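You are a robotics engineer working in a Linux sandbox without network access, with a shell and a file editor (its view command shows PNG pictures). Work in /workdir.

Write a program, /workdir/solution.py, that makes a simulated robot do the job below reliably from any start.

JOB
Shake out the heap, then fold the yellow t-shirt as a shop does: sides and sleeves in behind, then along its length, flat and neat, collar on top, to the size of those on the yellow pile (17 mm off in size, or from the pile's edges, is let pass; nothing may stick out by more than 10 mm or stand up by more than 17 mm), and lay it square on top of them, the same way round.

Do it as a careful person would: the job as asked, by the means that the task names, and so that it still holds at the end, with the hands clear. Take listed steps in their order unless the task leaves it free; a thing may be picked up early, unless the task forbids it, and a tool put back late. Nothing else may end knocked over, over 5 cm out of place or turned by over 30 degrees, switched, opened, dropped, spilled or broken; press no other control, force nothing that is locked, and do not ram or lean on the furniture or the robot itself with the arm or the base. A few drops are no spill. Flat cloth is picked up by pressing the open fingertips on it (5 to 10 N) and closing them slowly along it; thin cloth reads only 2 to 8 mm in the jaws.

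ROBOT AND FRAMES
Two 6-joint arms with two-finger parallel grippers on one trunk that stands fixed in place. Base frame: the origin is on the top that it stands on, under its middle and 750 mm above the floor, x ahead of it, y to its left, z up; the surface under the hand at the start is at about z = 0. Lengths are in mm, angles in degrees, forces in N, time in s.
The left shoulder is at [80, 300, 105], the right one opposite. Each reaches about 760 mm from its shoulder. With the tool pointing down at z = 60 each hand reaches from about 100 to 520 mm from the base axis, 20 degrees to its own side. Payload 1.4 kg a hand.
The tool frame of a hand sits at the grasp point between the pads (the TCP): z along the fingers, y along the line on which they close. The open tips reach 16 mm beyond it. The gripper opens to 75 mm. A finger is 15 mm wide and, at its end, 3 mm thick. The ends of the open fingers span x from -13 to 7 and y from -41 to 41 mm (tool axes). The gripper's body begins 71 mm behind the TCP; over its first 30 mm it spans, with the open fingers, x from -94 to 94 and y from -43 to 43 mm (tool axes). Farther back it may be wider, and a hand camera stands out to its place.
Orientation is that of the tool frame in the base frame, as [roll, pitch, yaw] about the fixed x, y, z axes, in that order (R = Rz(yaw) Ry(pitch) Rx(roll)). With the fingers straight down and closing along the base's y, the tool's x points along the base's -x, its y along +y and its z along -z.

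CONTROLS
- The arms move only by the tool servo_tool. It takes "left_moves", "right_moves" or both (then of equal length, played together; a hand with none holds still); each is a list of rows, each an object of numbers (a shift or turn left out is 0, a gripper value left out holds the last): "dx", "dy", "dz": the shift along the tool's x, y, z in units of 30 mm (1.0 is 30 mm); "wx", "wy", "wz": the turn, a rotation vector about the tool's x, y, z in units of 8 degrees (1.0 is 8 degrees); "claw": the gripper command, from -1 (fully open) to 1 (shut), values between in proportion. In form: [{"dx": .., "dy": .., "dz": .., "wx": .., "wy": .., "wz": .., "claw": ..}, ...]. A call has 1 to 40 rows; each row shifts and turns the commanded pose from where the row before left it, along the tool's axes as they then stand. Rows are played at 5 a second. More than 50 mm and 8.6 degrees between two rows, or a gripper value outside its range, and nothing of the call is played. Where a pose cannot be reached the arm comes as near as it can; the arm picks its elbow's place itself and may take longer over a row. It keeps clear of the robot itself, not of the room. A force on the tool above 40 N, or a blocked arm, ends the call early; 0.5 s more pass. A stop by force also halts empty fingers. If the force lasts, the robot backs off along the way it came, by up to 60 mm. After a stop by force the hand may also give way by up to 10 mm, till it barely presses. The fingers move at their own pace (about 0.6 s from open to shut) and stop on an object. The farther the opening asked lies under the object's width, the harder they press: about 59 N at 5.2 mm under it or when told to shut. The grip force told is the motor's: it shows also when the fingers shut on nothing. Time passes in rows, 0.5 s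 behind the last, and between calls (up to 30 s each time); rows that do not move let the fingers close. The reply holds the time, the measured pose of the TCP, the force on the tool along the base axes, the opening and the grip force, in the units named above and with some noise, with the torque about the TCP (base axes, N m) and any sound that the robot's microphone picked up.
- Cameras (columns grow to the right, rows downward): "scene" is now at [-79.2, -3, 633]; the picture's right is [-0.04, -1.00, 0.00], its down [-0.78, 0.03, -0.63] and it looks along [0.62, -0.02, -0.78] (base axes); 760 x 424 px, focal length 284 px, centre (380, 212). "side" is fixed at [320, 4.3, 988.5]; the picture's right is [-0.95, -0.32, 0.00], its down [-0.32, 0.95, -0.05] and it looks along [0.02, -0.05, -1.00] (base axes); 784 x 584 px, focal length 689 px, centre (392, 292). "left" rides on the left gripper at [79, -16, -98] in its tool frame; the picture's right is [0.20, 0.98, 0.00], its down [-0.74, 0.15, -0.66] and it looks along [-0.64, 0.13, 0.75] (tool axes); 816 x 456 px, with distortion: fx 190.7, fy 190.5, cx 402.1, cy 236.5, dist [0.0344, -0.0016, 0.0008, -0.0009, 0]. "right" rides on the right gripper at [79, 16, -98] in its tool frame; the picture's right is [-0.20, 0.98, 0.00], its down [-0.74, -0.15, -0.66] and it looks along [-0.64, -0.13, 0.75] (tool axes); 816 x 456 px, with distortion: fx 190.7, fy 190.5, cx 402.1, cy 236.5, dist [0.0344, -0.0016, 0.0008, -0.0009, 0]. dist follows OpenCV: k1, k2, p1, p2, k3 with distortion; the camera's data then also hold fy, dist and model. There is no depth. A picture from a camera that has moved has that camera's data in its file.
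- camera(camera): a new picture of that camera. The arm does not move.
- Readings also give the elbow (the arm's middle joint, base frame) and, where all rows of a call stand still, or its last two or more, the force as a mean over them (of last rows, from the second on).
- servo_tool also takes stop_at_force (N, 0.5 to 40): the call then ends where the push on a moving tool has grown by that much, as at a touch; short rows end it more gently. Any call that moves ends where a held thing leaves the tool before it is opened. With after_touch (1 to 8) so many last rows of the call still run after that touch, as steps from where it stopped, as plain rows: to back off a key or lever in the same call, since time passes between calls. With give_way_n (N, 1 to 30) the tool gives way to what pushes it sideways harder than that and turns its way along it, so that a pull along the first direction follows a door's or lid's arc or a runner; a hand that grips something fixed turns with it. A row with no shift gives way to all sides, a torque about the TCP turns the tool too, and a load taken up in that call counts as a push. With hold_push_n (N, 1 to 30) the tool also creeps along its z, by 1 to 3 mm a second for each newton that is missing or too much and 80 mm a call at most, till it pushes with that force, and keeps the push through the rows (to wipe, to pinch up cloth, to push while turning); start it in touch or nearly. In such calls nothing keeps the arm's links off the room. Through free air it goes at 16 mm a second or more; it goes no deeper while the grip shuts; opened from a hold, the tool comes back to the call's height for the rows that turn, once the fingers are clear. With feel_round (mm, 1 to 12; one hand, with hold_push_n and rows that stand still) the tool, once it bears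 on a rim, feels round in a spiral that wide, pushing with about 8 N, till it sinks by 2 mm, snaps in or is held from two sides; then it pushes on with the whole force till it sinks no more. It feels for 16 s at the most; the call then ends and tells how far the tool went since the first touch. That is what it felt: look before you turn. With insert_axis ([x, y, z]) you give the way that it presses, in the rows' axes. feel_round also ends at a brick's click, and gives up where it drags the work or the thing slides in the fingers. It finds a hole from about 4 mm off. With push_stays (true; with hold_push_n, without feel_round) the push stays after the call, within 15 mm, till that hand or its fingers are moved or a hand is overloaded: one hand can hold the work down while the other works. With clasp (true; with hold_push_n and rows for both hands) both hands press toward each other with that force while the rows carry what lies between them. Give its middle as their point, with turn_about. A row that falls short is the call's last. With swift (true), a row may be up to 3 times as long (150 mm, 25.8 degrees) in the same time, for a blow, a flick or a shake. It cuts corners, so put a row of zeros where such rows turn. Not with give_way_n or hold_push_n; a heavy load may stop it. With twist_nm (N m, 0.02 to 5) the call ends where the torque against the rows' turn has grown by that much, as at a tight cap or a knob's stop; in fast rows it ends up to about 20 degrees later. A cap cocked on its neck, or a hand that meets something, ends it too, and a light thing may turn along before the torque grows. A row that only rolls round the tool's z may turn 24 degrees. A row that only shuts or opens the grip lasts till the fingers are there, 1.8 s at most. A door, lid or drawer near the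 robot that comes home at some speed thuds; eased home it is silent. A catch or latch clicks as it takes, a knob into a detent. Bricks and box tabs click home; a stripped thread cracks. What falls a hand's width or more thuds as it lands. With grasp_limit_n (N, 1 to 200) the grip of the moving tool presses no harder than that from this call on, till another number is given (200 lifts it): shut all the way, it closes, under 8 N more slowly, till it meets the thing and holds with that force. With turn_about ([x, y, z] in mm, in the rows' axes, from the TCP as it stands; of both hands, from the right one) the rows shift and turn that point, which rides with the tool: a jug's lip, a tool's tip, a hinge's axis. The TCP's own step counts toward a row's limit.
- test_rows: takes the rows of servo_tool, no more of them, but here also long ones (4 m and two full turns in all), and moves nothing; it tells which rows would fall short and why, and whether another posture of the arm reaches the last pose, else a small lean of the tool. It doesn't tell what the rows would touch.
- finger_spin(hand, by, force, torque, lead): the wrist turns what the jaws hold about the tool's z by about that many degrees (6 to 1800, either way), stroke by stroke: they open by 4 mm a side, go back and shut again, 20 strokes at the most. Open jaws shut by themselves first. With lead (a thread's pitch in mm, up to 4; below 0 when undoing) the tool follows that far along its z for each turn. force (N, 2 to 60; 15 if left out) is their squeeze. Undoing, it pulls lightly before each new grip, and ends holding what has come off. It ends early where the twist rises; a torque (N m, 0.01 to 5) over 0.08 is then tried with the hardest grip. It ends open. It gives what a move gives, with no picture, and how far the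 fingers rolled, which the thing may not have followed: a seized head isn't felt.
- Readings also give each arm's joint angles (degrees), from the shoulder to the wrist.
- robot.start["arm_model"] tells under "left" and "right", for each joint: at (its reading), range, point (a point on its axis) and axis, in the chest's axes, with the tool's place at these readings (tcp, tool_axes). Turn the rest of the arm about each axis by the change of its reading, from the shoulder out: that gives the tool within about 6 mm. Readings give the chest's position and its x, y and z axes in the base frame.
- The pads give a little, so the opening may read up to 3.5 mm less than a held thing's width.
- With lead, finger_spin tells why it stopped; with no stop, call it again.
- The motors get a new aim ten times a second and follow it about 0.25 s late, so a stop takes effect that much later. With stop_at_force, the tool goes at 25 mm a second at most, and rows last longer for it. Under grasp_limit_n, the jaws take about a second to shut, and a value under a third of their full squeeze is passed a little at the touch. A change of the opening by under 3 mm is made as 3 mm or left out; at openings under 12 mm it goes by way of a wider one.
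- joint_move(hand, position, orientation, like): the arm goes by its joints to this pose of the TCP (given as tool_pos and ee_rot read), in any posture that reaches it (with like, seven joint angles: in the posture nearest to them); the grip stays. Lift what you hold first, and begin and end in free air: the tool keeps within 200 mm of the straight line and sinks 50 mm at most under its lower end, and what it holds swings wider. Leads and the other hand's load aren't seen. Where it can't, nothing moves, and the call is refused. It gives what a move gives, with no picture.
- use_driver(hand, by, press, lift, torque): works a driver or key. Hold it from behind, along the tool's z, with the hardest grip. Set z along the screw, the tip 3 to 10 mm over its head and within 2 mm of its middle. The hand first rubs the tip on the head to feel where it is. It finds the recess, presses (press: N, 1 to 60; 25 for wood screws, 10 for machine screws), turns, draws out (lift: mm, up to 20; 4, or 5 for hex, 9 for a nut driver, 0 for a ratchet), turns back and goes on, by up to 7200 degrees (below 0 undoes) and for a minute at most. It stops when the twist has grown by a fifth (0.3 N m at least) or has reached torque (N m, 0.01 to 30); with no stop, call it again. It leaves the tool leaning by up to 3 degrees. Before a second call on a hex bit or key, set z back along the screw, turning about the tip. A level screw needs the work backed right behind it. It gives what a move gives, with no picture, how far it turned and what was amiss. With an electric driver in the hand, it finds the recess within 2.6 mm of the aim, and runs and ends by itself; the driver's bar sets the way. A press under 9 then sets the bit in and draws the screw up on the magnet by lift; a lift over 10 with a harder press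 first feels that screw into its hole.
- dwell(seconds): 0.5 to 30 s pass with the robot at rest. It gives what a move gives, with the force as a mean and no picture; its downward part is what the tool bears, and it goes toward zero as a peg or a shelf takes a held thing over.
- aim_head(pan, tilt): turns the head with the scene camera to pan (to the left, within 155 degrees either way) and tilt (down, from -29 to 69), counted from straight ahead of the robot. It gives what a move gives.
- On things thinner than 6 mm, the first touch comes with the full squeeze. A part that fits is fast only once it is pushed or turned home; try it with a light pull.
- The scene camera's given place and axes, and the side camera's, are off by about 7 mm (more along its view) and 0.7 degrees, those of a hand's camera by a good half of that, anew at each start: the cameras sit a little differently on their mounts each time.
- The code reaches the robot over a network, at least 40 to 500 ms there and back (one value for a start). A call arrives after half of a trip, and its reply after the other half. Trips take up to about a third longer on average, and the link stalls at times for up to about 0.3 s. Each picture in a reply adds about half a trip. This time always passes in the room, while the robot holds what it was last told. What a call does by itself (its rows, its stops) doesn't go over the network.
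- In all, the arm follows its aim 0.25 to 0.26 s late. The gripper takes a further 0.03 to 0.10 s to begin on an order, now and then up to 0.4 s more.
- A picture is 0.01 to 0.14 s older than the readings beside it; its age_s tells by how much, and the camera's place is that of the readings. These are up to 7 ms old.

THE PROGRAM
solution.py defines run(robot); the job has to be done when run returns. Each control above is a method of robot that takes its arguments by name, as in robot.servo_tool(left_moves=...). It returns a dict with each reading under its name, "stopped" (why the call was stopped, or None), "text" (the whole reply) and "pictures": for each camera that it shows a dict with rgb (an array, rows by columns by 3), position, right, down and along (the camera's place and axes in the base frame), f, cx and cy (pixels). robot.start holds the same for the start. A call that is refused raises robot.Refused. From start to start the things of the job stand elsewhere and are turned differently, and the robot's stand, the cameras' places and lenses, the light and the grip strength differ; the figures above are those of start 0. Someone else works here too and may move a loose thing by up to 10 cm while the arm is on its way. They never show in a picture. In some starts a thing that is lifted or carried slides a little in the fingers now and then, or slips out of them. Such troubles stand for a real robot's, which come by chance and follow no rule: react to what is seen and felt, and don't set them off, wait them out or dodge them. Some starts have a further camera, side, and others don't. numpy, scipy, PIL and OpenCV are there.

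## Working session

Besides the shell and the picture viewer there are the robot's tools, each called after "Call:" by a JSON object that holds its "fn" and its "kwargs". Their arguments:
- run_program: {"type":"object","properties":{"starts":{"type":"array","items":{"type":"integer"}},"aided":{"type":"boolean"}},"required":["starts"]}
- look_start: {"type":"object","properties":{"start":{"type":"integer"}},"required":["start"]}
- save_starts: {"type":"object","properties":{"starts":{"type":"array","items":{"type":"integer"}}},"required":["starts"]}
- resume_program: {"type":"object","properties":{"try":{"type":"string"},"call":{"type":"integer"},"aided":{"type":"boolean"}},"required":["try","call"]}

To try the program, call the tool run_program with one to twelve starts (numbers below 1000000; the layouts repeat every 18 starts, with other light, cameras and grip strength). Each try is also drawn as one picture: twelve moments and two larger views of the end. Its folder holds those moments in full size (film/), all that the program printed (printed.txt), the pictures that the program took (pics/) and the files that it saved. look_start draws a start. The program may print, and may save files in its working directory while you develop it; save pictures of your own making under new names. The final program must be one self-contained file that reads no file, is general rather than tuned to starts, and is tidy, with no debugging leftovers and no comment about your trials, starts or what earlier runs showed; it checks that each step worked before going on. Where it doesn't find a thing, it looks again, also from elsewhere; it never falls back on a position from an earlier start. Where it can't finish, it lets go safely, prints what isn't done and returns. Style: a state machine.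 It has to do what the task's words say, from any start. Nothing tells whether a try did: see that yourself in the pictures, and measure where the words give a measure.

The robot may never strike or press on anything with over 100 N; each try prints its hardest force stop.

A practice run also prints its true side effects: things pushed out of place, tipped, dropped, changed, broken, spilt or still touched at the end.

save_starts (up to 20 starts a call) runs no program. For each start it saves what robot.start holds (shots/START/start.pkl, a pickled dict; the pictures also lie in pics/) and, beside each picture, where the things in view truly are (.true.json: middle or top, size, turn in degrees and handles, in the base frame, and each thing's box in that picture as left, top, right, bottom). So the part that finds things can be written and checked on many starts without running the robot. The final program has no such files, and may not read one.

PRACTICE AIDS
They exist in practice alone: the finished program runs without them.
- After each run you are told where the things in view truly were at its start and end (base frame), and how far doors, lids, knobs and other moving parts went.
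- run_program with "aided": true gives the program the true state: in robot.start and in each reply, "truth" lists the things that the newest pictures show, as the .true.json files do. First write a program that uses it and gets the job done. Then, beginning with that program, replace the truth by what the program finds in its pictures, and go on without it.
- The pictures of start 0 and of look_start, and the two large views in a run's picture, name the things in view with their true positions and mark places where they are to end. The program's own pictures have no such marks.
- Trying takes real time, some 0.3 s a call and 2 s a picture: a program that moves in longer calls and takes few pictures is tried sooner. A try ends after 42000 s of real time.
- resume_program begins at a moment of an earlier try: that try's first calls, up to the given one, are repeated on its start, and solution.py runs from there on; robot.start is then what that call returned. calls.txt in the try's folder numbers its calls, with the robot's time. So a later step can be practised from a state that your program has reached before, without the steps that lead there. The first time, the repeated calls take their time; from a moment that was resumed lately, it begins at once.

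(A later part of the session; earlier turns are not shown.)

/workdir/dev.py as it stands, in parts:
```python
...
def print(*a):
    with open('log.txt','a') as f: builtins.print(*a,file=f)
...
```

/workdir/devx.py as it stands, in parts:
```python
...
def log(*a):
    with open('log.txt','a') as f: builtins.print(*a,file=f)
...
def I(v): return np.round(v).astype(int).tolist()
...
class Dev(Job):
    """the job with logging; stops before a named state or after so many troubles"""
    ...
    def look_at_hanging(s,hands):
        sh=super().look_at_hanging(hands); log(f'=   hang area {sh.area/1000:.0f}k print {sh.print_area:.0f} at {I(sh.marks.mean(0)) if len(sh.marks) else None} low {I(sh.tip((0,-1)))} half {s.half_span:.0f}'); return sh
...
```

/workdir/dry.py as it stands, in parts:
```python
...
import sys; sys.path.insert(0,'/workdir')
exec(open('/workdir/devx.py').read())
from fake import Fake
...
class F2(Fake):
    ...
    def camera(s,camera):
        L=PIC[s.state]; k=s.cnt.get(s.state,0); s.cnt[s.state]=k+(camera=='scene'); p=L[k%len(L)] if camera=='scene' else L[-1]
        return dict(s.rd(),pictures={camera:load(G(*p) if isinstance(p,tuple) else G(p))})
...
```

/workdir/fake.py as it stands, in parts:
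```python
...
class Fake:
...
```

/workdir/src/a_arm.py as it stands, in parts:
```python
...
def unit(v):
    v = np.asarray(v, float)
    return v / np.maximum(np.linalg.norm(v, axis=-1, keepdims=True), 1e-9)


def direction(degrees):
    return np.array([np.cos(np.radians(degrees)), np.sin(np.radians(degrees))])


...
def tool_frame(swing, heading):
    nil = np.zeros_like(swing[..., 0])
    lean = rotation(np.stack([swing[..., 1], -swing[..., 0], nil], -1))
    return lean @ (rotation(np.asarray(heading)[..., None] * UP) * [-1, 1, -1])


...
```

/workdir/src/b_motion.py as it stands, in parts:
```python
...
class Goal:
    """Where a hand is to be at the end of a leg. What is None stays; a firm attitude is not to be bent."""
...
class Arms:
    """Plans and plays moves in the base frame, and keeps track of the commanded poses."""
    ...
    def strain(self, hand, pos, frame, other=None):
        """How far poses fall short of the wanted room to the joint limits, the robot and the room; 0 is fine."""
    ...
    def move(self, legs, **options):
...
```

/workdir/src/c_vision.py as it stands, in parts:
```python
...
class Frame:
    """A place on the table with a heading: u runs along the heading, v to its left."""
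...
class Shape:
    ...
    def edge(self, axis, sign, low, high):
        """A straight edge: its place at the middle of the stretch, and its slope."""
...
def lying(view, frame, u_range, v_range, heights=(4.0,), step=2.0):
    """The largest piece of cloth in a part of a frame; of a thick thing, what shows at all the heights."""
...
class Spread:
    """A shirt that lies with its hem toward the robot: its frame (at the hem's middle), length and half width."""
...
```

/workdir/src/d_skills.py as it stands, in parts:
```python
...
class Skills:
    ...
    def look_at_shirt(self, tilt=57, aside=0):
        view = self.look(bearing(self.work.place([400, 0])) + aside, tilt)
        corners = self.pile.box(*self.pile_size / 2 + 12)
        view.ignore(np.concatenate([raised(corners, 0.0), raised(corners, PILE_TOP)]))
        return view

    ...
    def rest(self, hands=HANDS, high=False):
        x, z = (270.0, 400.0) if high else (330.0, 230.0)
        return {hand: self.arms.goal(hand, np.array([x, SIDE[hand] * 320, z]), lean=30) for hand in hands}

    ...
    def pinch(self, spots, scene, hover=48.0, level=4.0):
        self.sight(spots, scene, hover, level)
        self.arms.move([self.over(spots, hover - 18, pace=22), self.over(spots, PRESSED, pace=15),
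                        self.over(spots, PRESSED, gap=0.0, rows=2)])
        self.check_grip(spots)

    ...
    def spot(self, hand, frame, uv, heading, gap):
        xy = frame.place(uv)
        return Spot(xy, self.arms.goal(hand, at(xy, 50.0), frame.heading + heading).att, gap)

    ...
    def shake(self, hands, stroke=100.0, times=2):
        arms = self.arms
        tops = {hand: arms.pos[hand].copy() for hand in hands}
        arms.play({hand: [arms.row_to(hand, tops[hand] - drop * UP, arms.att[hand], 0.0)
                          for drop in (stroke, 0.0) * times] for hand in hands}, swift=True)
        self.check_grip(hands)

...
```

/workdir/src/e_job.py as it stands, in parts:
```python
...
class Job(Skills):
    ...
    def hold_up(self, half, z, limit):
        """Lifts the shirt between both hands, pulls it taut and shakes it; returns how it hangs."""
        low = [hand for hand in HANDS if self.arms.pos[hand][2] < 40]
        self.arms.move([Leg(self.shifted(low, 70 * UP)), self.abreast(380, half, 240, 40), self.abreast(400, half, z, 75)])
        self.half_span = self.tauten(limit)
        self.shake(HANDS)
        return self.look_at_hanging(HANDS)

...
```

View /workdir/v/a.png

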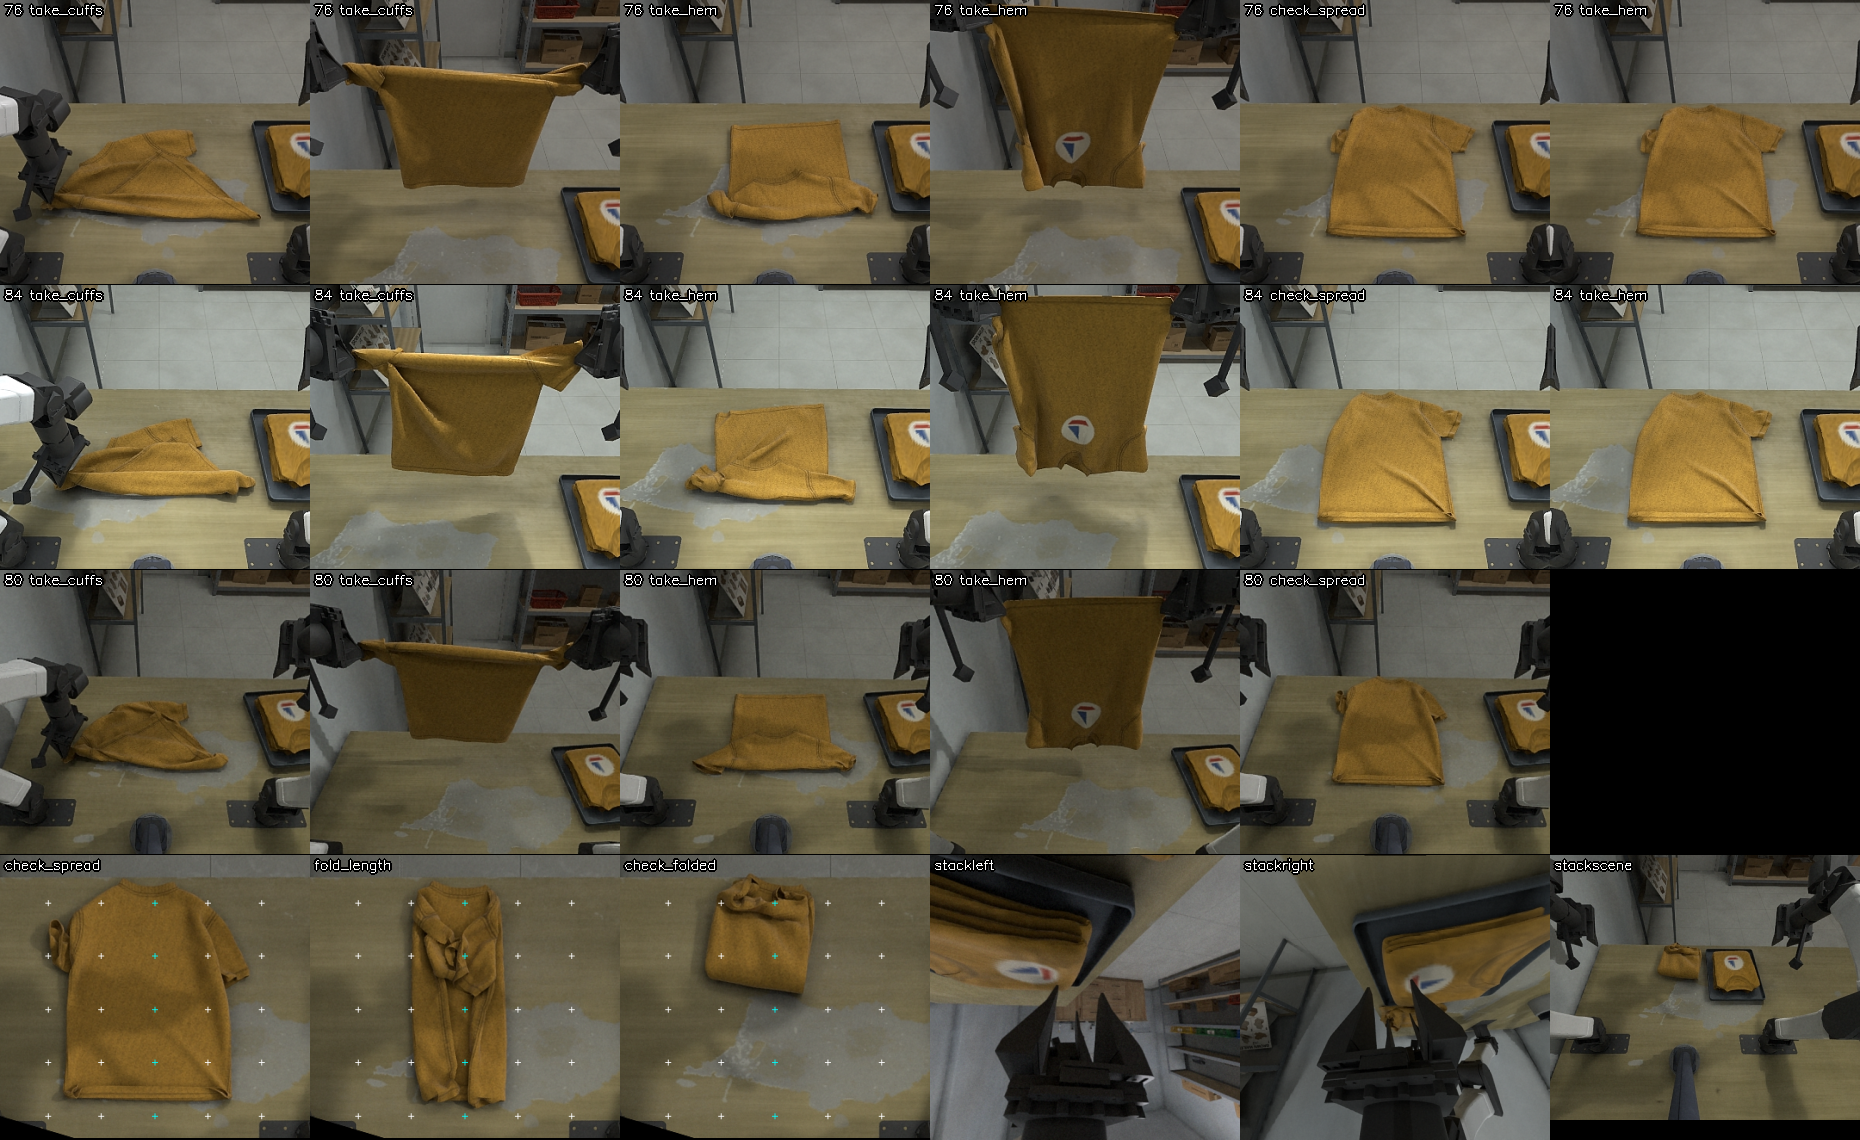

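```bash
cd /workdir && sed -n '/= grab_heap/,/= fetch_tray/p' runs/025_start80/log.txt | grep -v 'camera\|aim_head' | sed 's/ a\[[^]]*\]//g; s/ F\[[^]]*\]//g' | cut -c1-130
```

```text
= grab_heap t=9.1 #9
 #10 [7s t=10.1]    | l1 [268,320,400] e[-2,0,0] g74.9/0 | r1 [270,-318,399] e[0,2,-1] g74.9/0
 #13 [10s t=14.6]    | l10 [359,-48,229] e[1,2,-1] g74.9/0
 #15 [101s t=23.1]    | l9 [364,-80,77] e[0,0,1] g8.6/10
= hang t=23.1 #15
 #16 [159s t=26.3]    | l13 [323,44,528] e[3,-1,-7] g8.2/10 | r13 [329,-321,231] e[-1,-1,1] g74.9/0
 #17 [196s t=28.1]    | l4 [319,44,531] e[-1,-1,-4] g8.2/10
=   hang area 29k print 0 at None low [3, 170] half 0
 #20 [260s t=32.5]    | l12 [330,204,219] e[0,-1,-2] g8.2/10
 #23 [320s t=37.5]    | r14 [320,29,50] e[0,-1,2] g41.3/0
    match right [320, 30] offset [-16, -12]
 #25 [425s t=44.6]    | r6 [301,18,21] e[-3,0,20] g3.1/14
 #26 [443s t=46.1]    | l2 [331,204,220] e[1,-1,-2] g74.9/0
= hang t=46.1 #26
 #27 [480s t=50.0]    | l16 [330,319,229] e[0,-1,-1] g74.9/0 | r16 [319,-45,530] e[-1,0,-6] g3.1/14
 #28 [496s t=51.6]    | r4 [320,-44,529] e[0,1,-6] g3.1/14
=   hang area 35k print 0 at None low [18, 68] half 0
 #31 [537s t=55.7]    | r10 [328,-203,319] e[-2,2,-2] g3.1/13
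 #34 [581s t=60.2]    | l12 [379,68,50] e[2,0,2] g42.5/0
    match left [378, 68] offset [-12, -14]
 #36 [699s t=71.9]    | l6 [366,54,18] e[0,-1,17] g3.5/12
= stretch t=71.9 #36
 #37 [732s t=75.7]    | l16 [401,165,413] e[1,0,-7] g3.1/11 | r16 [399,-165,415] e[-1,0,-5] g3.1/14
 #38 [738s t=76.5]    | l1 [400,180,416] e[0,-1,-4] g3.1/11 | r1 [399,-180,419] e[-1,1,-1] g3.1/13
 #39 [746s t=77.3]    | l1 [400,195,417] e[0,-2,-3] g3.1/11 | r1 [400,-195,418] e[0,2,-2] g3.1/13
 #40 [754s t=78.1]    | l1 [401,210,417] e[1,-3,-3] g3.1/11 | r1 [400,-211,418] e[0,2,-2] g3.1/14
 #41 [762s t=78.9]    | l1 [400,226,418] e[0,-3,-2] g3.1/12 | r1 [399,-225,419] e[-1,4,-1] g3.1/14
 #42 [769s t=79.7]    | l1 [400,239,417] e[0,-6,-3] g3.1/11 | r1 [398,-238,419] e[-2,7,-1] g3.1/14
 #43 [778s t=80.5]    | l1 [396,250,419] e[-4,-10,-1] g3.5/12 | r1 [395,-250,419] e[-5,11,-1] g3.1/14
 #44 [798s t=81.9]    | l4 [398,253,420] e[-2,-8,0] g3.1/12 | r4 [400,-253,422] e[0,8,2] g3.1/14
=   hang area 68k print 6606 at [48, 366] low [-57, 161] half 250
= take_cuffs t=83.1 #46
 #47 [903s t=91.3]    | l35 [200,240,50] e[0,-3,0] g3.1/10 | r35 [330,-320,232] e[0,0,2] g44.9/0
 #50 [933s t=94.7]    | r7 [403,-106,50] e[0,3,2] g39.0/0
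    match right [419, -97] offset [-28, -8]
 #52 [1023s t=101.7]    | r6 [393,-96,19] e[3,9,18] g4.3/20
 #53 [1057s t=104.9]    | l13 [399,178,394] e[-1,-2,-6] g3.1/11 | r13 [400,-179,396] e[0,1,-4] g4.3/18
 #54 [1065s t=105.7]    | l1 [399,194,399] e[-1,-2,-1] g3.1/11 | r1 [401,-194,400] e[1,2,0] g4.3/19
 #55 [1073s t=106.5]    | l1 [400,209,399] e[0,-3,-1] g3.1/11 | r1 [400,-210,400] e[0,2,0] g4.3/18
 #56 [1082s t=107.2]    | l1 [399,221,399] e[-1,-7,-1] g3.1/11 | r1 [400,-222,400] e[0,6,0] g4.3/19
 #57 [1090s t=108.1]    | l1 [398,232,398] e[-2,-12,-2] g3.1/11 | r1 [398,-231,399] e[-2,13,-1] g4.3/19
 #58 [1106s t=109.5]    | l4 [398,230,399] e[-2,-14,-1] g3.1/11 | r4 [397,-232,400] e[-3,12,0] g4.3/19
=   hang area 75k print 0 at None low [-81, 140] half 231
 #61 [1180s t=119.4]    | l36 [331,319,230] e[1,-1,0] g40.2/0 | r36 [329,-318,231] e[-1,2,1] g40.2/0
= take_hem t=119.4 #61
 #65 [1183s t=123.2]    | l8 [470,116,51] e[-2,0,3] g40.2/0 | r8 [457,-174,51] e[2,-1,3] g40.2/0
    match left [484, 129] offset [-27, -16]
    match right [484, -165] offset [-27, -10]
 #68 [1309s t=135.1]    | l6 [454,111,18] e[-3,-2,17] g3.1/13 | r6 [455,-172,18] e[-2,3,17] g3.1/11
 #69 [1350s t=138.5]    | l14 [401,135,491] e[1,-3,1] g2.7/13 | r14 [400,-137,490] e[0,1,0] g2.7/10
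 #70 [1359s t=139.3]    | l1 [401,149,487] e[1,-5,-3] g3.1/12 | r1 [401,-150,489] e[1,4,-1] g2.7/10
 #71 [1369s t=140.1]    | l1 [399,158,487] e[-1,-12,-3] g3.1/13 | r1 [399,-159,488] e[-1,11,-2] g2.7/9
 #72 [1392s t=141.8]    | l4 [395,162,492] e[-5,-8,2] g3.1/13 | r4 [391,-159,496] e[-9,11,6] g2.7/10
=   hang area 106k print 5652 at [-4, 252] low [39, 122] half 159
 #75 [1455s t=152.6]    | l40 [357,266,353] e[27,-54,123] g40.2/0 | r40 [357,-267,350] e[27,53,120] g39.8/0
 #76 [1456s t=154.0]    | l4 [330,320,230] e[0,0,0] g40.2/0 | r4 [331,-320,230] e[1,0,0] g39.8/0
= check_spread t=154.0 #76
= fold_hem_corner t=155.5 #79
 #81 [1461s t=157.8]    | l7 [156,156,49] e[-1,0,1] g30.0/0
    match left [183, 172] offset [-18, -20]
 #83 [1479s t=160.2]    | l5 [164,141,20] e[-2,-12,19] g2.3/57
 #84 [1498s t=162.6]    | l9 [168,25,32] e[1,-3,4] g2.3/56
 #85 [1507s t=165.6]    | l11 [327,318,229] e[-3,-2,-1] g24.2/0
= fold_sleeve t=165.6 #85
 #87 [1509s t=167.6]    | l6 [420,179,52] e[2,2,4] g30.0/0
    match left [436, 197] offset [-26, -20]
 #89 [1526s t=169.9]    | l5 [412,175,19] e[2,-3,18] g2.0/56
 #90 [1565s t=172.8]    | l11 [414,10,38] e[2,1,6] g2.0/56
 #91 [1586s t=176.0]    | l11 [330,322,230] e[0,2,0] g23.8/0
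= fold_hem_corner t=176.0 #91
 #93 [1588s t=178.3]    | r8 [160,-140,53] e[1,1,5] g29.6/0
    match right [187, -131] offset [-21, -10]
 #95 [1608s t=181.4]    | r5 [167,-128,19] e[1,13,18] g2.3/56
 #96 [1628s t=183.8]    | r9 [165,-20,31] e[0,3,3] g2.3/56
 #97 [1681s t=191.6]    | r12 [329,-322,230] e[-1,-2,0] g24.2/0
= fold_sleeve t=191.6 #97
 #99 [1682s t=193.6]    | r6 [394,-164,50] e[1,0,2] g30.0/0
    match right [414, -153] offset [-26, -6]
 #101 [1702s t=196.2]    | r5 [390,-156,18] e[2,4,17] g2.3/56
 #102 [1732s t=199.0]    | r11 [387,8,33] e[1,-2,1] g2.3/56
 #103 [1781s t=206.6]    | r11 [331,-321,227] e[1,-1,-3] g24.2/0
= fold_length t=206.6 #103
 #106 [1787s t=209.9]    | l11 [132,58,51] e[3,-1,3] g32.8/0 | r11 [126,-68,49] e[2,0,1] g33.1/0
    match left [154, 79] offset [-18, -10]
    match right [150, -61] offset [-21, -9]
 #109 [1870s t=217.1]    | l6 [141,49,26] e[5,-19,25] g7.0/7 | r6 [132,-50,23] e[3,20,22] g1.6/51
 #110 [1934s t=221.4]    | l18 [480,80,43] e[-1,-3,5] g3.5/56 | r18 [483,-52,41] e[-1,2,3] g1.6/50
 #111 [2040s t=229.9]    | l11 [331,320,232] e[1,0,2] g23.8/0 | r11 [331,-321,231] e[1,-1,1] g24.6/0
= check_folded t=229.9 #111
= fetch_tray t=229.9 #113
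```

```bash
cd /workdir && cat >> devx.py <<'E'
def resumed(robot,pile=(337,-446,6)):
    j=Dev(robot); j.pile=Frame(pile[:2],pile[2]); j.pile_size=np.array([222,180.])
    j.edges=[(direction(a),o) for a,o in ((0,555),(90,425),(180,200),(-90,900))]; j.arms.walls=j.edges[1:3]
    return j
def guarded(f):
    def g(robot):
        try: f(robot)
        except Exception: log('= CRASH',traceback.format_exc())
    return g
E
cat > solution.py <<'E'
exec(open('/workdir/devx.py').read())
@guarded
def run(robot):
    j=resumed(robot); a=j.arms; r=j.r
    sc=j.look_at_shirt(); S=Spread(sc,Frame((115,0))); F=S.frame; log('shirt',I(F.origin),F.heading,S.half,S.length)
    for u,b in ((90,10),(190,14)):
        sp={h:j.spot(h,F,(u,S.shape.edge(1,SIDE[h],u-15,u+15)[0]-SIDE[h]*(b-g/2)),0,g) for h,g in (('left',30.),('right',20.))}
        try:
            j.pinch(sp,sc)
        except Trouble as e: log('= miss',b,e)
        a.move([Leg({h:Goal(a.pos[h]+[0,-SIDE[h]*35,55]) for h in HANDS},pace=30)]); r.camera(camera='left'); r.camera(camera='right')
        a.move([Leg({h:Goal(a.pos[h]+[0,SIDE[h]*45,-34]) for h in HANDS},pace=30)]+[Leg({h:Goal(gap=20.) for h in HANDS}),Leg({h:Goal(a.pos[h]+[0,SIDE[h]*45,20]) for h in HANDS})])
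    a.move([Leg(j.rest())]); sc=j.look_at_shirt(); r.camera(camera='side')
    sh=lying(sc,j.work,(60,580),(-290,290)); sp={}
    for h,b in (('left',16),('right',22)):
        w=unit([-1,SIDE[h]]); sp[h]=j.spot(h,j.work,sh.tip(w)-(b-13)*w,-45*SIDE[h],26.)
    sp={h:j.spot(h,j.work,sh.tip(unit([-1,SIDE[h]]))+[18,0]-np.array([0,SIDE[h]*(b-13)]),0,26.) for h,b in (('left',12),('right',16))}
    j.pinch(sp,sc)
    j.hold_up(138,490,185); r.camera(camera='side')
    half=j.half_span+2
    a.move([Leg({h:Goal(np.array([370,SIDE[h]*half,480]),np.array([50,-SIDE[h]*62,-SIDE[h]*55.])) for h in HANDS})])
    j.shake(HANDS); j.look_at_hanging(HANDS); r.camera(camera='side')
E
python - <<'E'
exec(open('/workdir/devx.py').read())
from fake import Fake
a=Arms(Fake()); a.walls=[(direction(90),425)]
for x,z in ((330,480),(370,480),(400,480),(400,400),(450,400),(500,400)):
  o=[]
  for sw in ((70,-33),(60,-50),(50,-62),(35,-75),(20,-85)):
    o.append([round(float(a.strain('left',np.array([x,155,z*1.]),tool_frame(np.array(sw,float),hd))),1) for hd in (-25.,-55.,-90.)])
  print(x,z,o)
E
```

```text
330 480 [[0.0, 0.0, 0.3], [0.0, 0.0, 0.0], [0.0, 0.0, 0.0], [0.0, 0.0, 0.0], [0.1, 0.0, 0.0]]
370 480 [[0.0, 0.0, 0.0], [0.0, 0.0, 0.0], [0.0, 0.0, 0.0], [0.0, 0.0, 0.0], [0.0, 0.0, 0.0]]
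400 480 [[0.0, 0.0, 0.0], [0.0, 0.0, 0.0], [0.0, 0.0, 0.0], [0.0, 0.0, 0.0], [0.0, 0.0, 0.0]]
400 400 [[0.0, 0.0, 0.0], [0.0, 0.0, 0.0], [0.0, 0.0, 0.0], [0.0, 0.0, 0.0], [0.0, 0.0, 0.0]]
450 400 [[0.0, 0.0, 0.0], [0.0, 0.0, 0.0], [0.0, 0.0, 0.0], [0.0, 0.0, 0.0], [0.0, 0.0, 0.0]]
500 400 [[0.0, 0.0, 0.0], [0.0, 0.0, 0.0], [0.0, 0.0, 0.0], [0.0, 0.0, 0.0], [0.0, 0.0, 0.0]]
```

```bash
cd /workdir && ls && wc -l src/*.py && cat solution.py
```

```text
__pycache__
dev.py
devx.py
dry.py
fake.py
fitballs.py
kin.py
last.py
montage.py
pics
pics.py
probe.py
runs
shots
show.py
slots
solution.py
src
start0
stereo.py
sumlog.py
v
vis.py
  136 src/a_arm.py
  200 src/b_motion.py
  224 src/c_vision.py
  216 src/d_skills.py
  330 src/e_job.py
 1106 total
exec(open('/workdir/devx.py').read())
@guarded
def run(robot):
    j=resumed(robot); a=j.arms; r=j.r
    sc=j.look_at_shirt(); S=Spread(sc,Frame((115,0))); F=S.frame; log('shirt',I(F.origin),F.heading,S.half,S.length)
    for u,b in ((90,10),(190,14)):
        sp={h:j.spot(h,F,(u,S.shape.edge(1,SIDE[h],u-15,u+15)[0]-SIDE[h]*(b-g/2)),0,g) for h,g in (('left',30.),('right',20.))}
        try:
            j.pinch(sp,sc)
        except Trouble as e: log('= miss',b,e)
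        a.move([Leg({h:Goal(a.pos[h]+[0,-SIDE[h]*35,55]) for h in HANDS},pace=30)]); r.camera(camera='left'); r.camera(camera='right')
        a.move([Leg({h:Goal(a.pos[h]+[0,SIDE[h]*45,-34]) for h in HANDS},pace=30)]+[Leg({h:Goal(gap=20.) for h in HANDS}),Leg({h:Goal(a.pos[h]+[0,SIDE[h]*45,20]) for h in HANDS})])
    a.move([Leg(j.rest())]); sc=j.look_at_shirt(); r.camera(camera='side')
    sh=lying(sc,j.work,(60,580),(-290,290)); sp={}
    for h,b in (('left',16),('right',22)):
        w=unit([-1,SIDE[h]]); sp[h]=j.spot(h,j.work,sh.tip(w)-(b-13)*w,-45*SIDE[h],26.)
    sp={h:j.spot(h,j.work,sh.tip(unit([-1,SIDE[h]]))+[18,0]-np.array([0,SIDE[h]*(b-13)]),0,26.) for h,b in (('left',12),('right',16))}
    j.pinch(sp,sc)
    j.hold_up(138,490,185); r.camera(camera='side')
    half=j.half_span+2
    a.move([Leg({h:Goal(np.array([370,SIDE[h]*half,480]),np.array([50,-SIDE[h]*62,-SIDE[h]*55.])) for h in HANDS})])
    j.shake(HANDS); j.look_at_hanging(HANDS); r.camera(camera='side')
```

```bash
cd /workdir && cat src/a_arm.py src/b_motion.py
```

```text
"""Shakes out a heaped t-shirt, folds it as a shop does and lays it on the pile of folded ones."""
import cv2
import numpy as np
from scipy import ndimage, optimize
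from scipy.spatial.transform import Rotation

# ------------------------------------------------------------------ geometry

UP = np.array([0.0, 0.0, 1.0])


def unit(v):
    v = np.asarray(v, float)
    return v / np.maximum(np.linalg.norm(v, axis=-1, keepdims=True), 1e-9)


def direction(degrees):
    return np.array([np.cos(np.radians(degrees)), np.sin(np.radians(degrees))])


def bearing(v):
    return float(np.degrees(np.arctan2(v[1], v[0])))


def wrap(degrees):
    return (degrees + 180.0) % 360.0 - 180.0


def at(xy, z):
    return np.array([xy[0], xy[1], z], float)


def turn2(degrees):
    c, s = direction(degrees)
    return np.array([[c, -s], [s, c]])


def rotation(vectors):
    """Rotation matrices for an array of rotation vectors in degrees."""
    vectors = np.asarray(vectors, float)
    return Rotation.from_rotvec(vectors.reshape(-1, 3), degrees=True).as_matrix().reshape(vectors.shape + (3,))


def rotation_vector(matrices):
    return Rotation.from_matrix(matrices).as_rotvec(degrees=True)


def attitude(heading, lean=0.0, toward=None):
    """A hand's attitude: the swing of its fingertips from straight down (x, y), and its heading.

    The fingers close across the heading, and the hand's camera rides behind it."""
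    return np.append(lean * direction(heading if toward is None else toward), heading)


def tool_frame(swing, heading):
    nil = np.zeros_like(swing[..., 0])
    lean = rotation(np.stack([swing[..., 1], -swing[..., 0], nil], -1))
    return lean @ (rotation(np.asarray(heading)[..., None] * UP) * [-1, 1, -1])


def attitude_of(frame):
    z = frame[:, 2]
    swing = unit(z[:2]) * np.degrees(np.arccos(np.clip(-z[2], -1, 1)))
    return np.append(swing, bearing(-tool_frame(swing, 0.0).T[0] @ frame[:, :2] * [-1, -1]))


# ------------------------------------------------------------------ the arms

HANDS = ("left", "right")
SIDE = {"left": 1.0, "right": -1.0}
OTHER = {"left": "right", "right": "left"}
UPPER_ARM, FOREARM, FOREARM_BEND, WRIST, HAND, HAND_OFFSET = 264.0, 252.2, 13.8, 74.0, 166.3, 44.0
JOINT_RANGE = np.array([[-148, 148], [-88, 118], [2, 175], [-88, 88], [-88, 88], [-118, 118]], float)
TIP = 16.0
# Balls (x, y, z, radius) that cover the gripper and its camera, in the left tool's frame.
HAND_BALLS = np.array([[-4, 0, 8, 10], [-8, 53, -36, 11], [-12, -52, -28, 14], [-82, 46, -57, 11],
                       [-85, -51, -60, 12], [-45, 0, -140, 30], [90, -20, -103, 10], [29, -10, -120, 8]], float)
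# Radii of the balls on the wrist, its motor, the forearm's end, the forearm, the elbow and the upper arm.
ARM_RADII = np.array([41, 41, 56, 30, 46, 62, 43, 43], float)
BALL_RADII = np.concatenate([HAND_BALLS[:, 3], ARM_RADII])


def shoulder(hand):
    return np.array([60.0, 300.0 * SIDE[hand], 105.0])


def solve_arm(hand, pos, rot):
    """For arrays of tool poses: the room left to the joint limits, and the balls that cover the arm."""
    x, z = rot[..., 0], rot[..., 2]
    base = shoulder(hand)
    wrist = pos - HAND * z - HAND_OFFSET * x
    w = wrist - base
    out = unit(w * [1, 1, 0])
    across = np.stack([-out[..., 1], out[..., 0], out[..., 2]], -1)
    pitch = np.arctan2((z * out).sum(-1), z[..., 2])
    pitch = np.where(pitch < -np.pi / 2, pitch + 2 * np.pi, pitch)
    sin, cos = np.sin(pitch)[..., None], np.cos(pitch)[..., None]
    r = (w * out).sum(-1) - 20.0 - WRIST * sin[..., 0]
    h = w[..., 2] - WRIST * cos[..., 0]
    span = np.hypot(r, h)
    bend = np.arccos(np.clip((span ** 2 - UPPER_ARM ** 2 - FOREARM ** 2) / (2 * UPPER_ARM * FOREARM), -1, 1))
    lift = np.arctan2(r, h) - np.arctan2(FOREARM * np.sin(bend), UPPER_ARM + FOREARM * np.cos(bend))
    unrolled = cos * out - sin * UP
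    roll = np.arctan2((np.cross(unrolled, x) * z).sum(-1), (unrolled * x).sum(-1))
    joints = np.degrees(np.stack([np.arctan2(out[..., 1], out[..., 0]), lift, bend, pitch - lift - bend,
                                  np.arcsin(np.clip((z * across).sum(-1), -1, 1)), roll], -1))
    joints += [0, 0, FOREARM_BEND, -FOREARM_BEND, 0, 0]
    slack = np.minimum(joints - JOINT_RANGE[:, 0], JOINT_RANGE[:, 1] - joints).min(-1)
    slack = np.minimum(slack, (UPPER_ARM + FOREARM - span) / 2)
    root = base + 20.0 * out
    elbow = root + UPPER_ARM * (np.sin(lift)[..., None] * out + np.cos(lift)[..., None] * UP)
    knuckle = wrist - WRIST * (sin * out + cos * UP)
    local = HAND_BALLS[:, :3] * [1, SIDE[hand], 1]
    on_hand = pos[..., None, :] + local @ np.swapaxes(rot, -1, -2)
    on_arm = np.stack([wrist, wrist - 62 * unrolled, knuckle, (2 * knuckle + elbow) / 3, (knuckle + 2 * elbow) / 3,
                       elbow, (2 * elbow + root) / 3, (elbow + 2 * root) / 3], -2)
    return slack, np.concatenate([on_hand, on_arm], -2)


def body_gap(hand, balls):
    """Distance of an arm from the head's post, the arms' bases and plates, and its own upper arm."""
    n = len(HAND_BALLS)
    x, y, z = balls[..., 0], balls[..., 1], balls[..., 2]
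    post = np.minimum(np.hypot(x + 0.3 * z, y) - 34, np.sqrt(x * x + y * y + np.maximum(z - 71, 0) ** 2) - 48)
    ahead, above = (x - 60) ** 2, np.maximum(z - 95, 0) ** 2
    plates = np.sqrt(ahead + np.maximum(abs(abs(y) - 300) - 87, 0) ** 2 + z * z) - 68
    other = np.sqrt(ahead + (y + 300 * SIDE[hand]) ** 2 + above) - 73
    own = np.sqrt(ahead + (y - 300 * SIDE[hand]) ** 2 + above) - 73
    gap = (np.minimum(post, other) - BALL_RADII).min(-1)
    gap = np.minimum(gap, (np.minimum(own, plates) - BALL_RADII)[..., :n + 3].min(-1))
    return np.minimum(gap, ball_gap(balls[..., :n, :], balls[..., -3:, :], BALL_RADII[:n], BALL_RADII[-3:]))


def ball_gap(a, b, radii_a=BALL_RADII, radii_b=BALL_RADII):
    square = (a * a).sum(-1)[..., :, None] + (b * b).sum(-1)[..., None, :] - 2 * a @ np.swapaxes(b, -1, -2)
    return (np.sqrt(np.maximum(square, 0)) - radii_a[:, None] - radii_b).min((-1, -2))


# ------------------------------------------------------------------ moving

OPEN_GAP = 75.0
EXTRA_LEAN = np.arange(-30.0, 116.0, 5.0)
EXTRA_TWIST = np.arange(-48.0, 49.0, 8.0)
SLACK_WANTED, GAP_WANTED = 7.0, 18.0


class Trouble(Exception):
    """A step did not work; the state machine looks afresh."""


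class Goal:
    """Where a hand is to be at the end of a leg. What is None stays; a firm attitude is not to be bent."""

    def __init__(self, pos=None, att=None, gap=None, firm=False):
        self.pos, self.att, self.gap, self.firm = pos, att, gap, firm


class Leg:
    """A straight piece of a move, for one or both hands, at so many mm a row."""

    def __init__(self, goals, pace=46.0, rows=1):
        self.goals, self.pace, self.rows = goals, pace, rows


def radial(hand, pos):
    return unit(np.asarray(pos)[..., :2] - shoulder(hand)[:2])


class Arms:
    """Plans and plays moves in the base frame, and keeps track of the commanded poses."""

    def __init__(self, robot):
        self.robot = robot
        self.reading = robot.start
        self.pos, self.att = {}, {}
        self.gap = {hand: OPEN_GAP if self.opening(hand) > 20 else 0.0 for hand in HANDS}
        self.walls = []
        for hand in HANDS:
            self.adopt_reading(hand)

    def tcp(self, hand):
        return np.array(self.reading[hand + "_tool_pos"], float)

    def frame(self, hand):
        return Rotation.from_euler("xyz", self.reading[hand + "_ee_rot"], degrees=True).as_matrix()

    def opening(self, hand):
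        return self.reading[hand + "_finger_gap"]

    def balls(self, hand):
        return solve_arm(hand, self.tcp(hand), self.frame(hand))[1]

    def adopt_reading(self, hand):
        self.pos[hand], self.att[hand] = self.tcp(hand), attitude_of(self.frame(hand))

    def strain(self, hand, pos, frame, other=None):
        """How far poses fall short of the wanted room to the joint limits, the robot and the room; 0 is fine."""
        slack, balls = solve_arm(hand, pos, frame)
        gap = body_gap(hand, balls)
        if other is not None:
            gap = np.minimum(gap, ball_gap(balls, other))
        gap = np.minimum(gap, (balls[..., 3:, 2] - BALL_RADII[3:]).min(-1))
        for normal, offset in self.walls:
            gap = np.minimum(gap, (offset - balls[..., :2] @ normal - BALL_RADII).min(-1))
        return np.maximum(np.maximum((SLACK_WANTED - slack) / SLACK_WANTED, (GAP_WANTED - gap) / GAP_WANTED), 0)

    def leaned_clear(self, hand, pos, att, way):
        """The attitude with the least lean added in a direction that leaves the arm clear."""
        leans = np.arange(0, 120, 2.5)
        swings = att[:2] + leans[:, None] * way
        strain = self.strain(hand, pos, tool_frame(swings, np.full(len(leans), att[2])))
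        return np.append(swings[np.argmin(strain + 2e-3 * leans)], att[2])

    def goal(self, hand, pos, heading=None, lean=0.0, gap=None, aside=0.0):
        """A goal at which the hand leans along its heading, by default away from its shoulder, as far as it must."""
        heading = bearing(radial(hand, pos)) if heading is None else heading
        att = attitude(heading, lean) + at(aside * direction(heading + 90), 0.0)
        return Goal(pos, self.leaned_clear(hand, pos, att, direction(heading)), gap)

    def sample(self, legs, start):
        """Cuts legs into short steps: for each hand the positions, the attitudes wished and their firmness."""
        hands = [hand for hand in HANDS if any(hand in leg.goals for leg in legs)]
        track = {hand: [np.concatenate([*start[hand], [1.0]])] for hand in hands}
        ends = []
        for leg in legs:
            last, new = {hand: track[hand][-1] for hand in hands}, {}
            for hand in hands:
                goal = leg.goals.get(hand, Goal(firm=last[hand][6] > 0))
                new[hand] = np.concatenate([last[hand][:3] if goal.pos is None else goal.pos,
                                            last[hand][3:6] if goal.att is None else goal.att, [float(goal.firm)]])
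                if not goal.firm:
                    new[hand][3:6] = self.leaned_clear(hand, new[hand][:3], new[hand][3:6], radial(hand, new[hand]))
                was, now = (bearing(radial(hand, row[:3])) for row in (last[hand], new[hand]))
                new[hand][5] = last[hand][5] + wrap(now - was) + wrap(new[hand][5] - now) - wrap(last[hand][5] - was)
            steps = int(max(max(np.linalg.norm(new[hand][:3] - last[hand][:3]) / 14,
                                np.linalg.norm(new[hand][3:6] - last[hand][3:6]) / 7) for hand in hands)) + 1
            for hand in hands:
                rows = np.linspace(last[hand], new[hand], steps + 1)[1:]
                rows[:-1, 6] = min(last[hand][6], new[hand][6]) if len(ends) else 0.0
                track[hand].extend(rows)
            ends.append(len(track[hands[0]]) - 1)
        return {hand: np.array(rows) for hand, rows in track.items()}, ends

    def ease(self, hand, track, other):
        """Leans and twists the hand along a track, as little as will keep the arm clear."""
        pos, att = track[:, :3], track[:, 3:6]
        if self.strain(hand, pos, tool_frame(att[:, :2], att[:, 2]), other)[1:].max() == 0:
            return att
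        out = radial(hand, pos)
        swing = att[:, None, None, :2] + EXTRA_LEAN[:, None, None] * out[:, None, None, :]
        frames = tool_frame(swing, att[:, None, None, 2] + EXTRA_TWIST).astype(np.float32)
        strain = self.strain(hand, pos[:, None, None, :], frames, None if other is None else other[:, None, None])
        bent = (EXTRA_LEAN[:, None] / 40) ** 2 + (EXTRA_TWIST / 25) ** 2
        cost = 40 * strain + 60 * strain ** 2 + bent * (1 + 3000 * track[:, 6, None, None])
        total, moves = cost[0] + 1e6 * bent, []
        shifts = [(i, j) for i in (0, -1, 1) for j in (0, -1, 1)]
        for step_cost in cost[1:]:
            padded = np.pad(total, 1, constant_values=1e12)
            options = np.stack([padded[1 + i:1 + i + bent.shape[0], 1 + j:1 + j + bent.shape[1]]
                                + 0.3 * (abs(i) + abs(j)) for i, j in shifts])
            moves.append(options.argmin(0))
            total = options.min(0) + step_cost
        cells = [np.array(np.unravel_index(total.argmin(), total.shape))]
        for move in moves[::-1]:
            cells.append(cells[-1] + shifts[move[tuple(cells[-1])]])
        cells = np.array(cells[::-1])
        extra = np.stack([EXTRA_LEAN[cells[:, 0]], EXTRA_TWIST[cells[:, 1]]], -1)
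        loose = np.flatnonzero(track[:-1, 6] == 0)
        extra[loose] = (extra[loose - 1] + 2 * extra[loose] + extra[loose + 1]) / 4
        return att + np.column_stack([extra[:, :1] * out, extra[:, 1]])

    def plan(self, legs, start=None):
        """Returns the tracks of the hands that move, the steps at which the legs end, and the worst strain."""
        start = start or {hand: (self.pos[hand], self.att[hand]) for hand in HANDS}
        tracks, ends = self.sample(legs, start)

        def arm_along(hand):
            if hand not in tracks:
                pos, att = start[hand]
                return np.repeat(solve_arm(hand, pos, tool_frame(att[:2], att[2]))[1][None], ends[-1] + 1, 0)
            track = tracks[hand]
            return solve_arm(hand, track[:, :3], tool_frame(track[:, 3:5], track[:, 5]))[1]

        for order, hand in enumerate(tracks):
            other = None if order == 0 and len(tracks) == 2 else arm_along(OTHER[hand])
            tracks[hand][:, 3:6] = self.ease(hand, tracks[hand], other)
        worst = 0.0
        for hand, track in tracks.items():
            strain = self.strain(hand, track[:, :3], tool_frame(track[:, 3:5], track[:, 5]), arm_along(OTHER[hand]))
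            worst = max(worst, float(np.where(strain > strain[0], strain, np.minimum(strain, 0.9))[1:].max()))
        return tracks, ends, worst

    def move(self, legs, **options):
        tracks, ends, strain = self.plan(legs)
        if strain > 1.3:
            raise Trouble("no clear way for the arm")
        rows = {hand: [] for hand in tracks}
        first = 0
        for leg, last in zip(legs, ends):
            effort = np.max([np.maximum(np.linalg.norm(np.diff(track[first:last + 1, :3], axis=0), axis=1) / leg.pace,
                                        np.linalg.norm(np.diff(track[first:last + 1, 3:6], axis=0), axis=1) / 8.2)
                             for track in tracks.values()], 0)
            clock = np.concatenate([[0], np.cumsum(effort + 1e-6)])
            count = max(leg.rows, int(np.ceil(clock[-1] - 1e-3)))
            for hand, track in tracks.items():
                goal = leg.goals.get(hand, Goal())
                gaps = np.linspace(self.gap[hand], self.gap[hand] if goal.gap is None else goal.gap, count + 1)[1:]
                for moment, gap in zip(np.linspace(0, clock[-1], count + 1)[1:], gaps):
                    pose = np.array([np.interp(moment, clock, track[first:last + 1, k]) for k in range(6)])
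                    rows[hand].append(self.row_to(hand, pose[:3], pose[3:], gap))
            first = last
        self.play(rows, **options)

    def row_to(self, hand, pos, att, gap):
        frame = tool_frame(self.att[hand][:2], self.att[hand][2])
        shift = frame.T @ (pos - self.pos[hand]) / 30.0
        turn = rotation_vector(frame.T @ tool_frame(att[:2], att[2])) / 8.0
        self.pos[hand], self.att[hand], self.gap[hand] = pos, att, gap
        values = [*shift, *turn, 1.0 - 2.0 * gap / OPEN_GAP]
        return {key: float(value) for key, value in zip(("dx", "dy", "dz", "wx", "wy", "wz", "claw"), values)}

    def play(self, rows, **options):
        count = len(next(iter(rows.values())))
        for first in range(0, count, 40):
            moves = {hand + "_moves": part[first:first + 40] for hand, part in rows.items()}
            self.reading = self.robot.servo_tool(**moves, **options)
            if self.reading["stopped"]:
                break
        pressing = {hand: self.pos[hand][2] < self.tcp(hand)[2] and self.pos[hand][2] < 70 for hand in rows}
        astray = [hand for hand in rows
                  if np.linalg.norm(self.tcp(hand) - self.pos[hand]) > (45 if pressing[hand] else 28)]
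        if self.reading["stopped"] or astray:
            for hand in rows:
                self.adopt_reading(hand)
                self.gap[hand] = self.opening(hand) if self.opening(hand) > 18 else 0.0
            raise Trouble("a move ended short of its goal")
```

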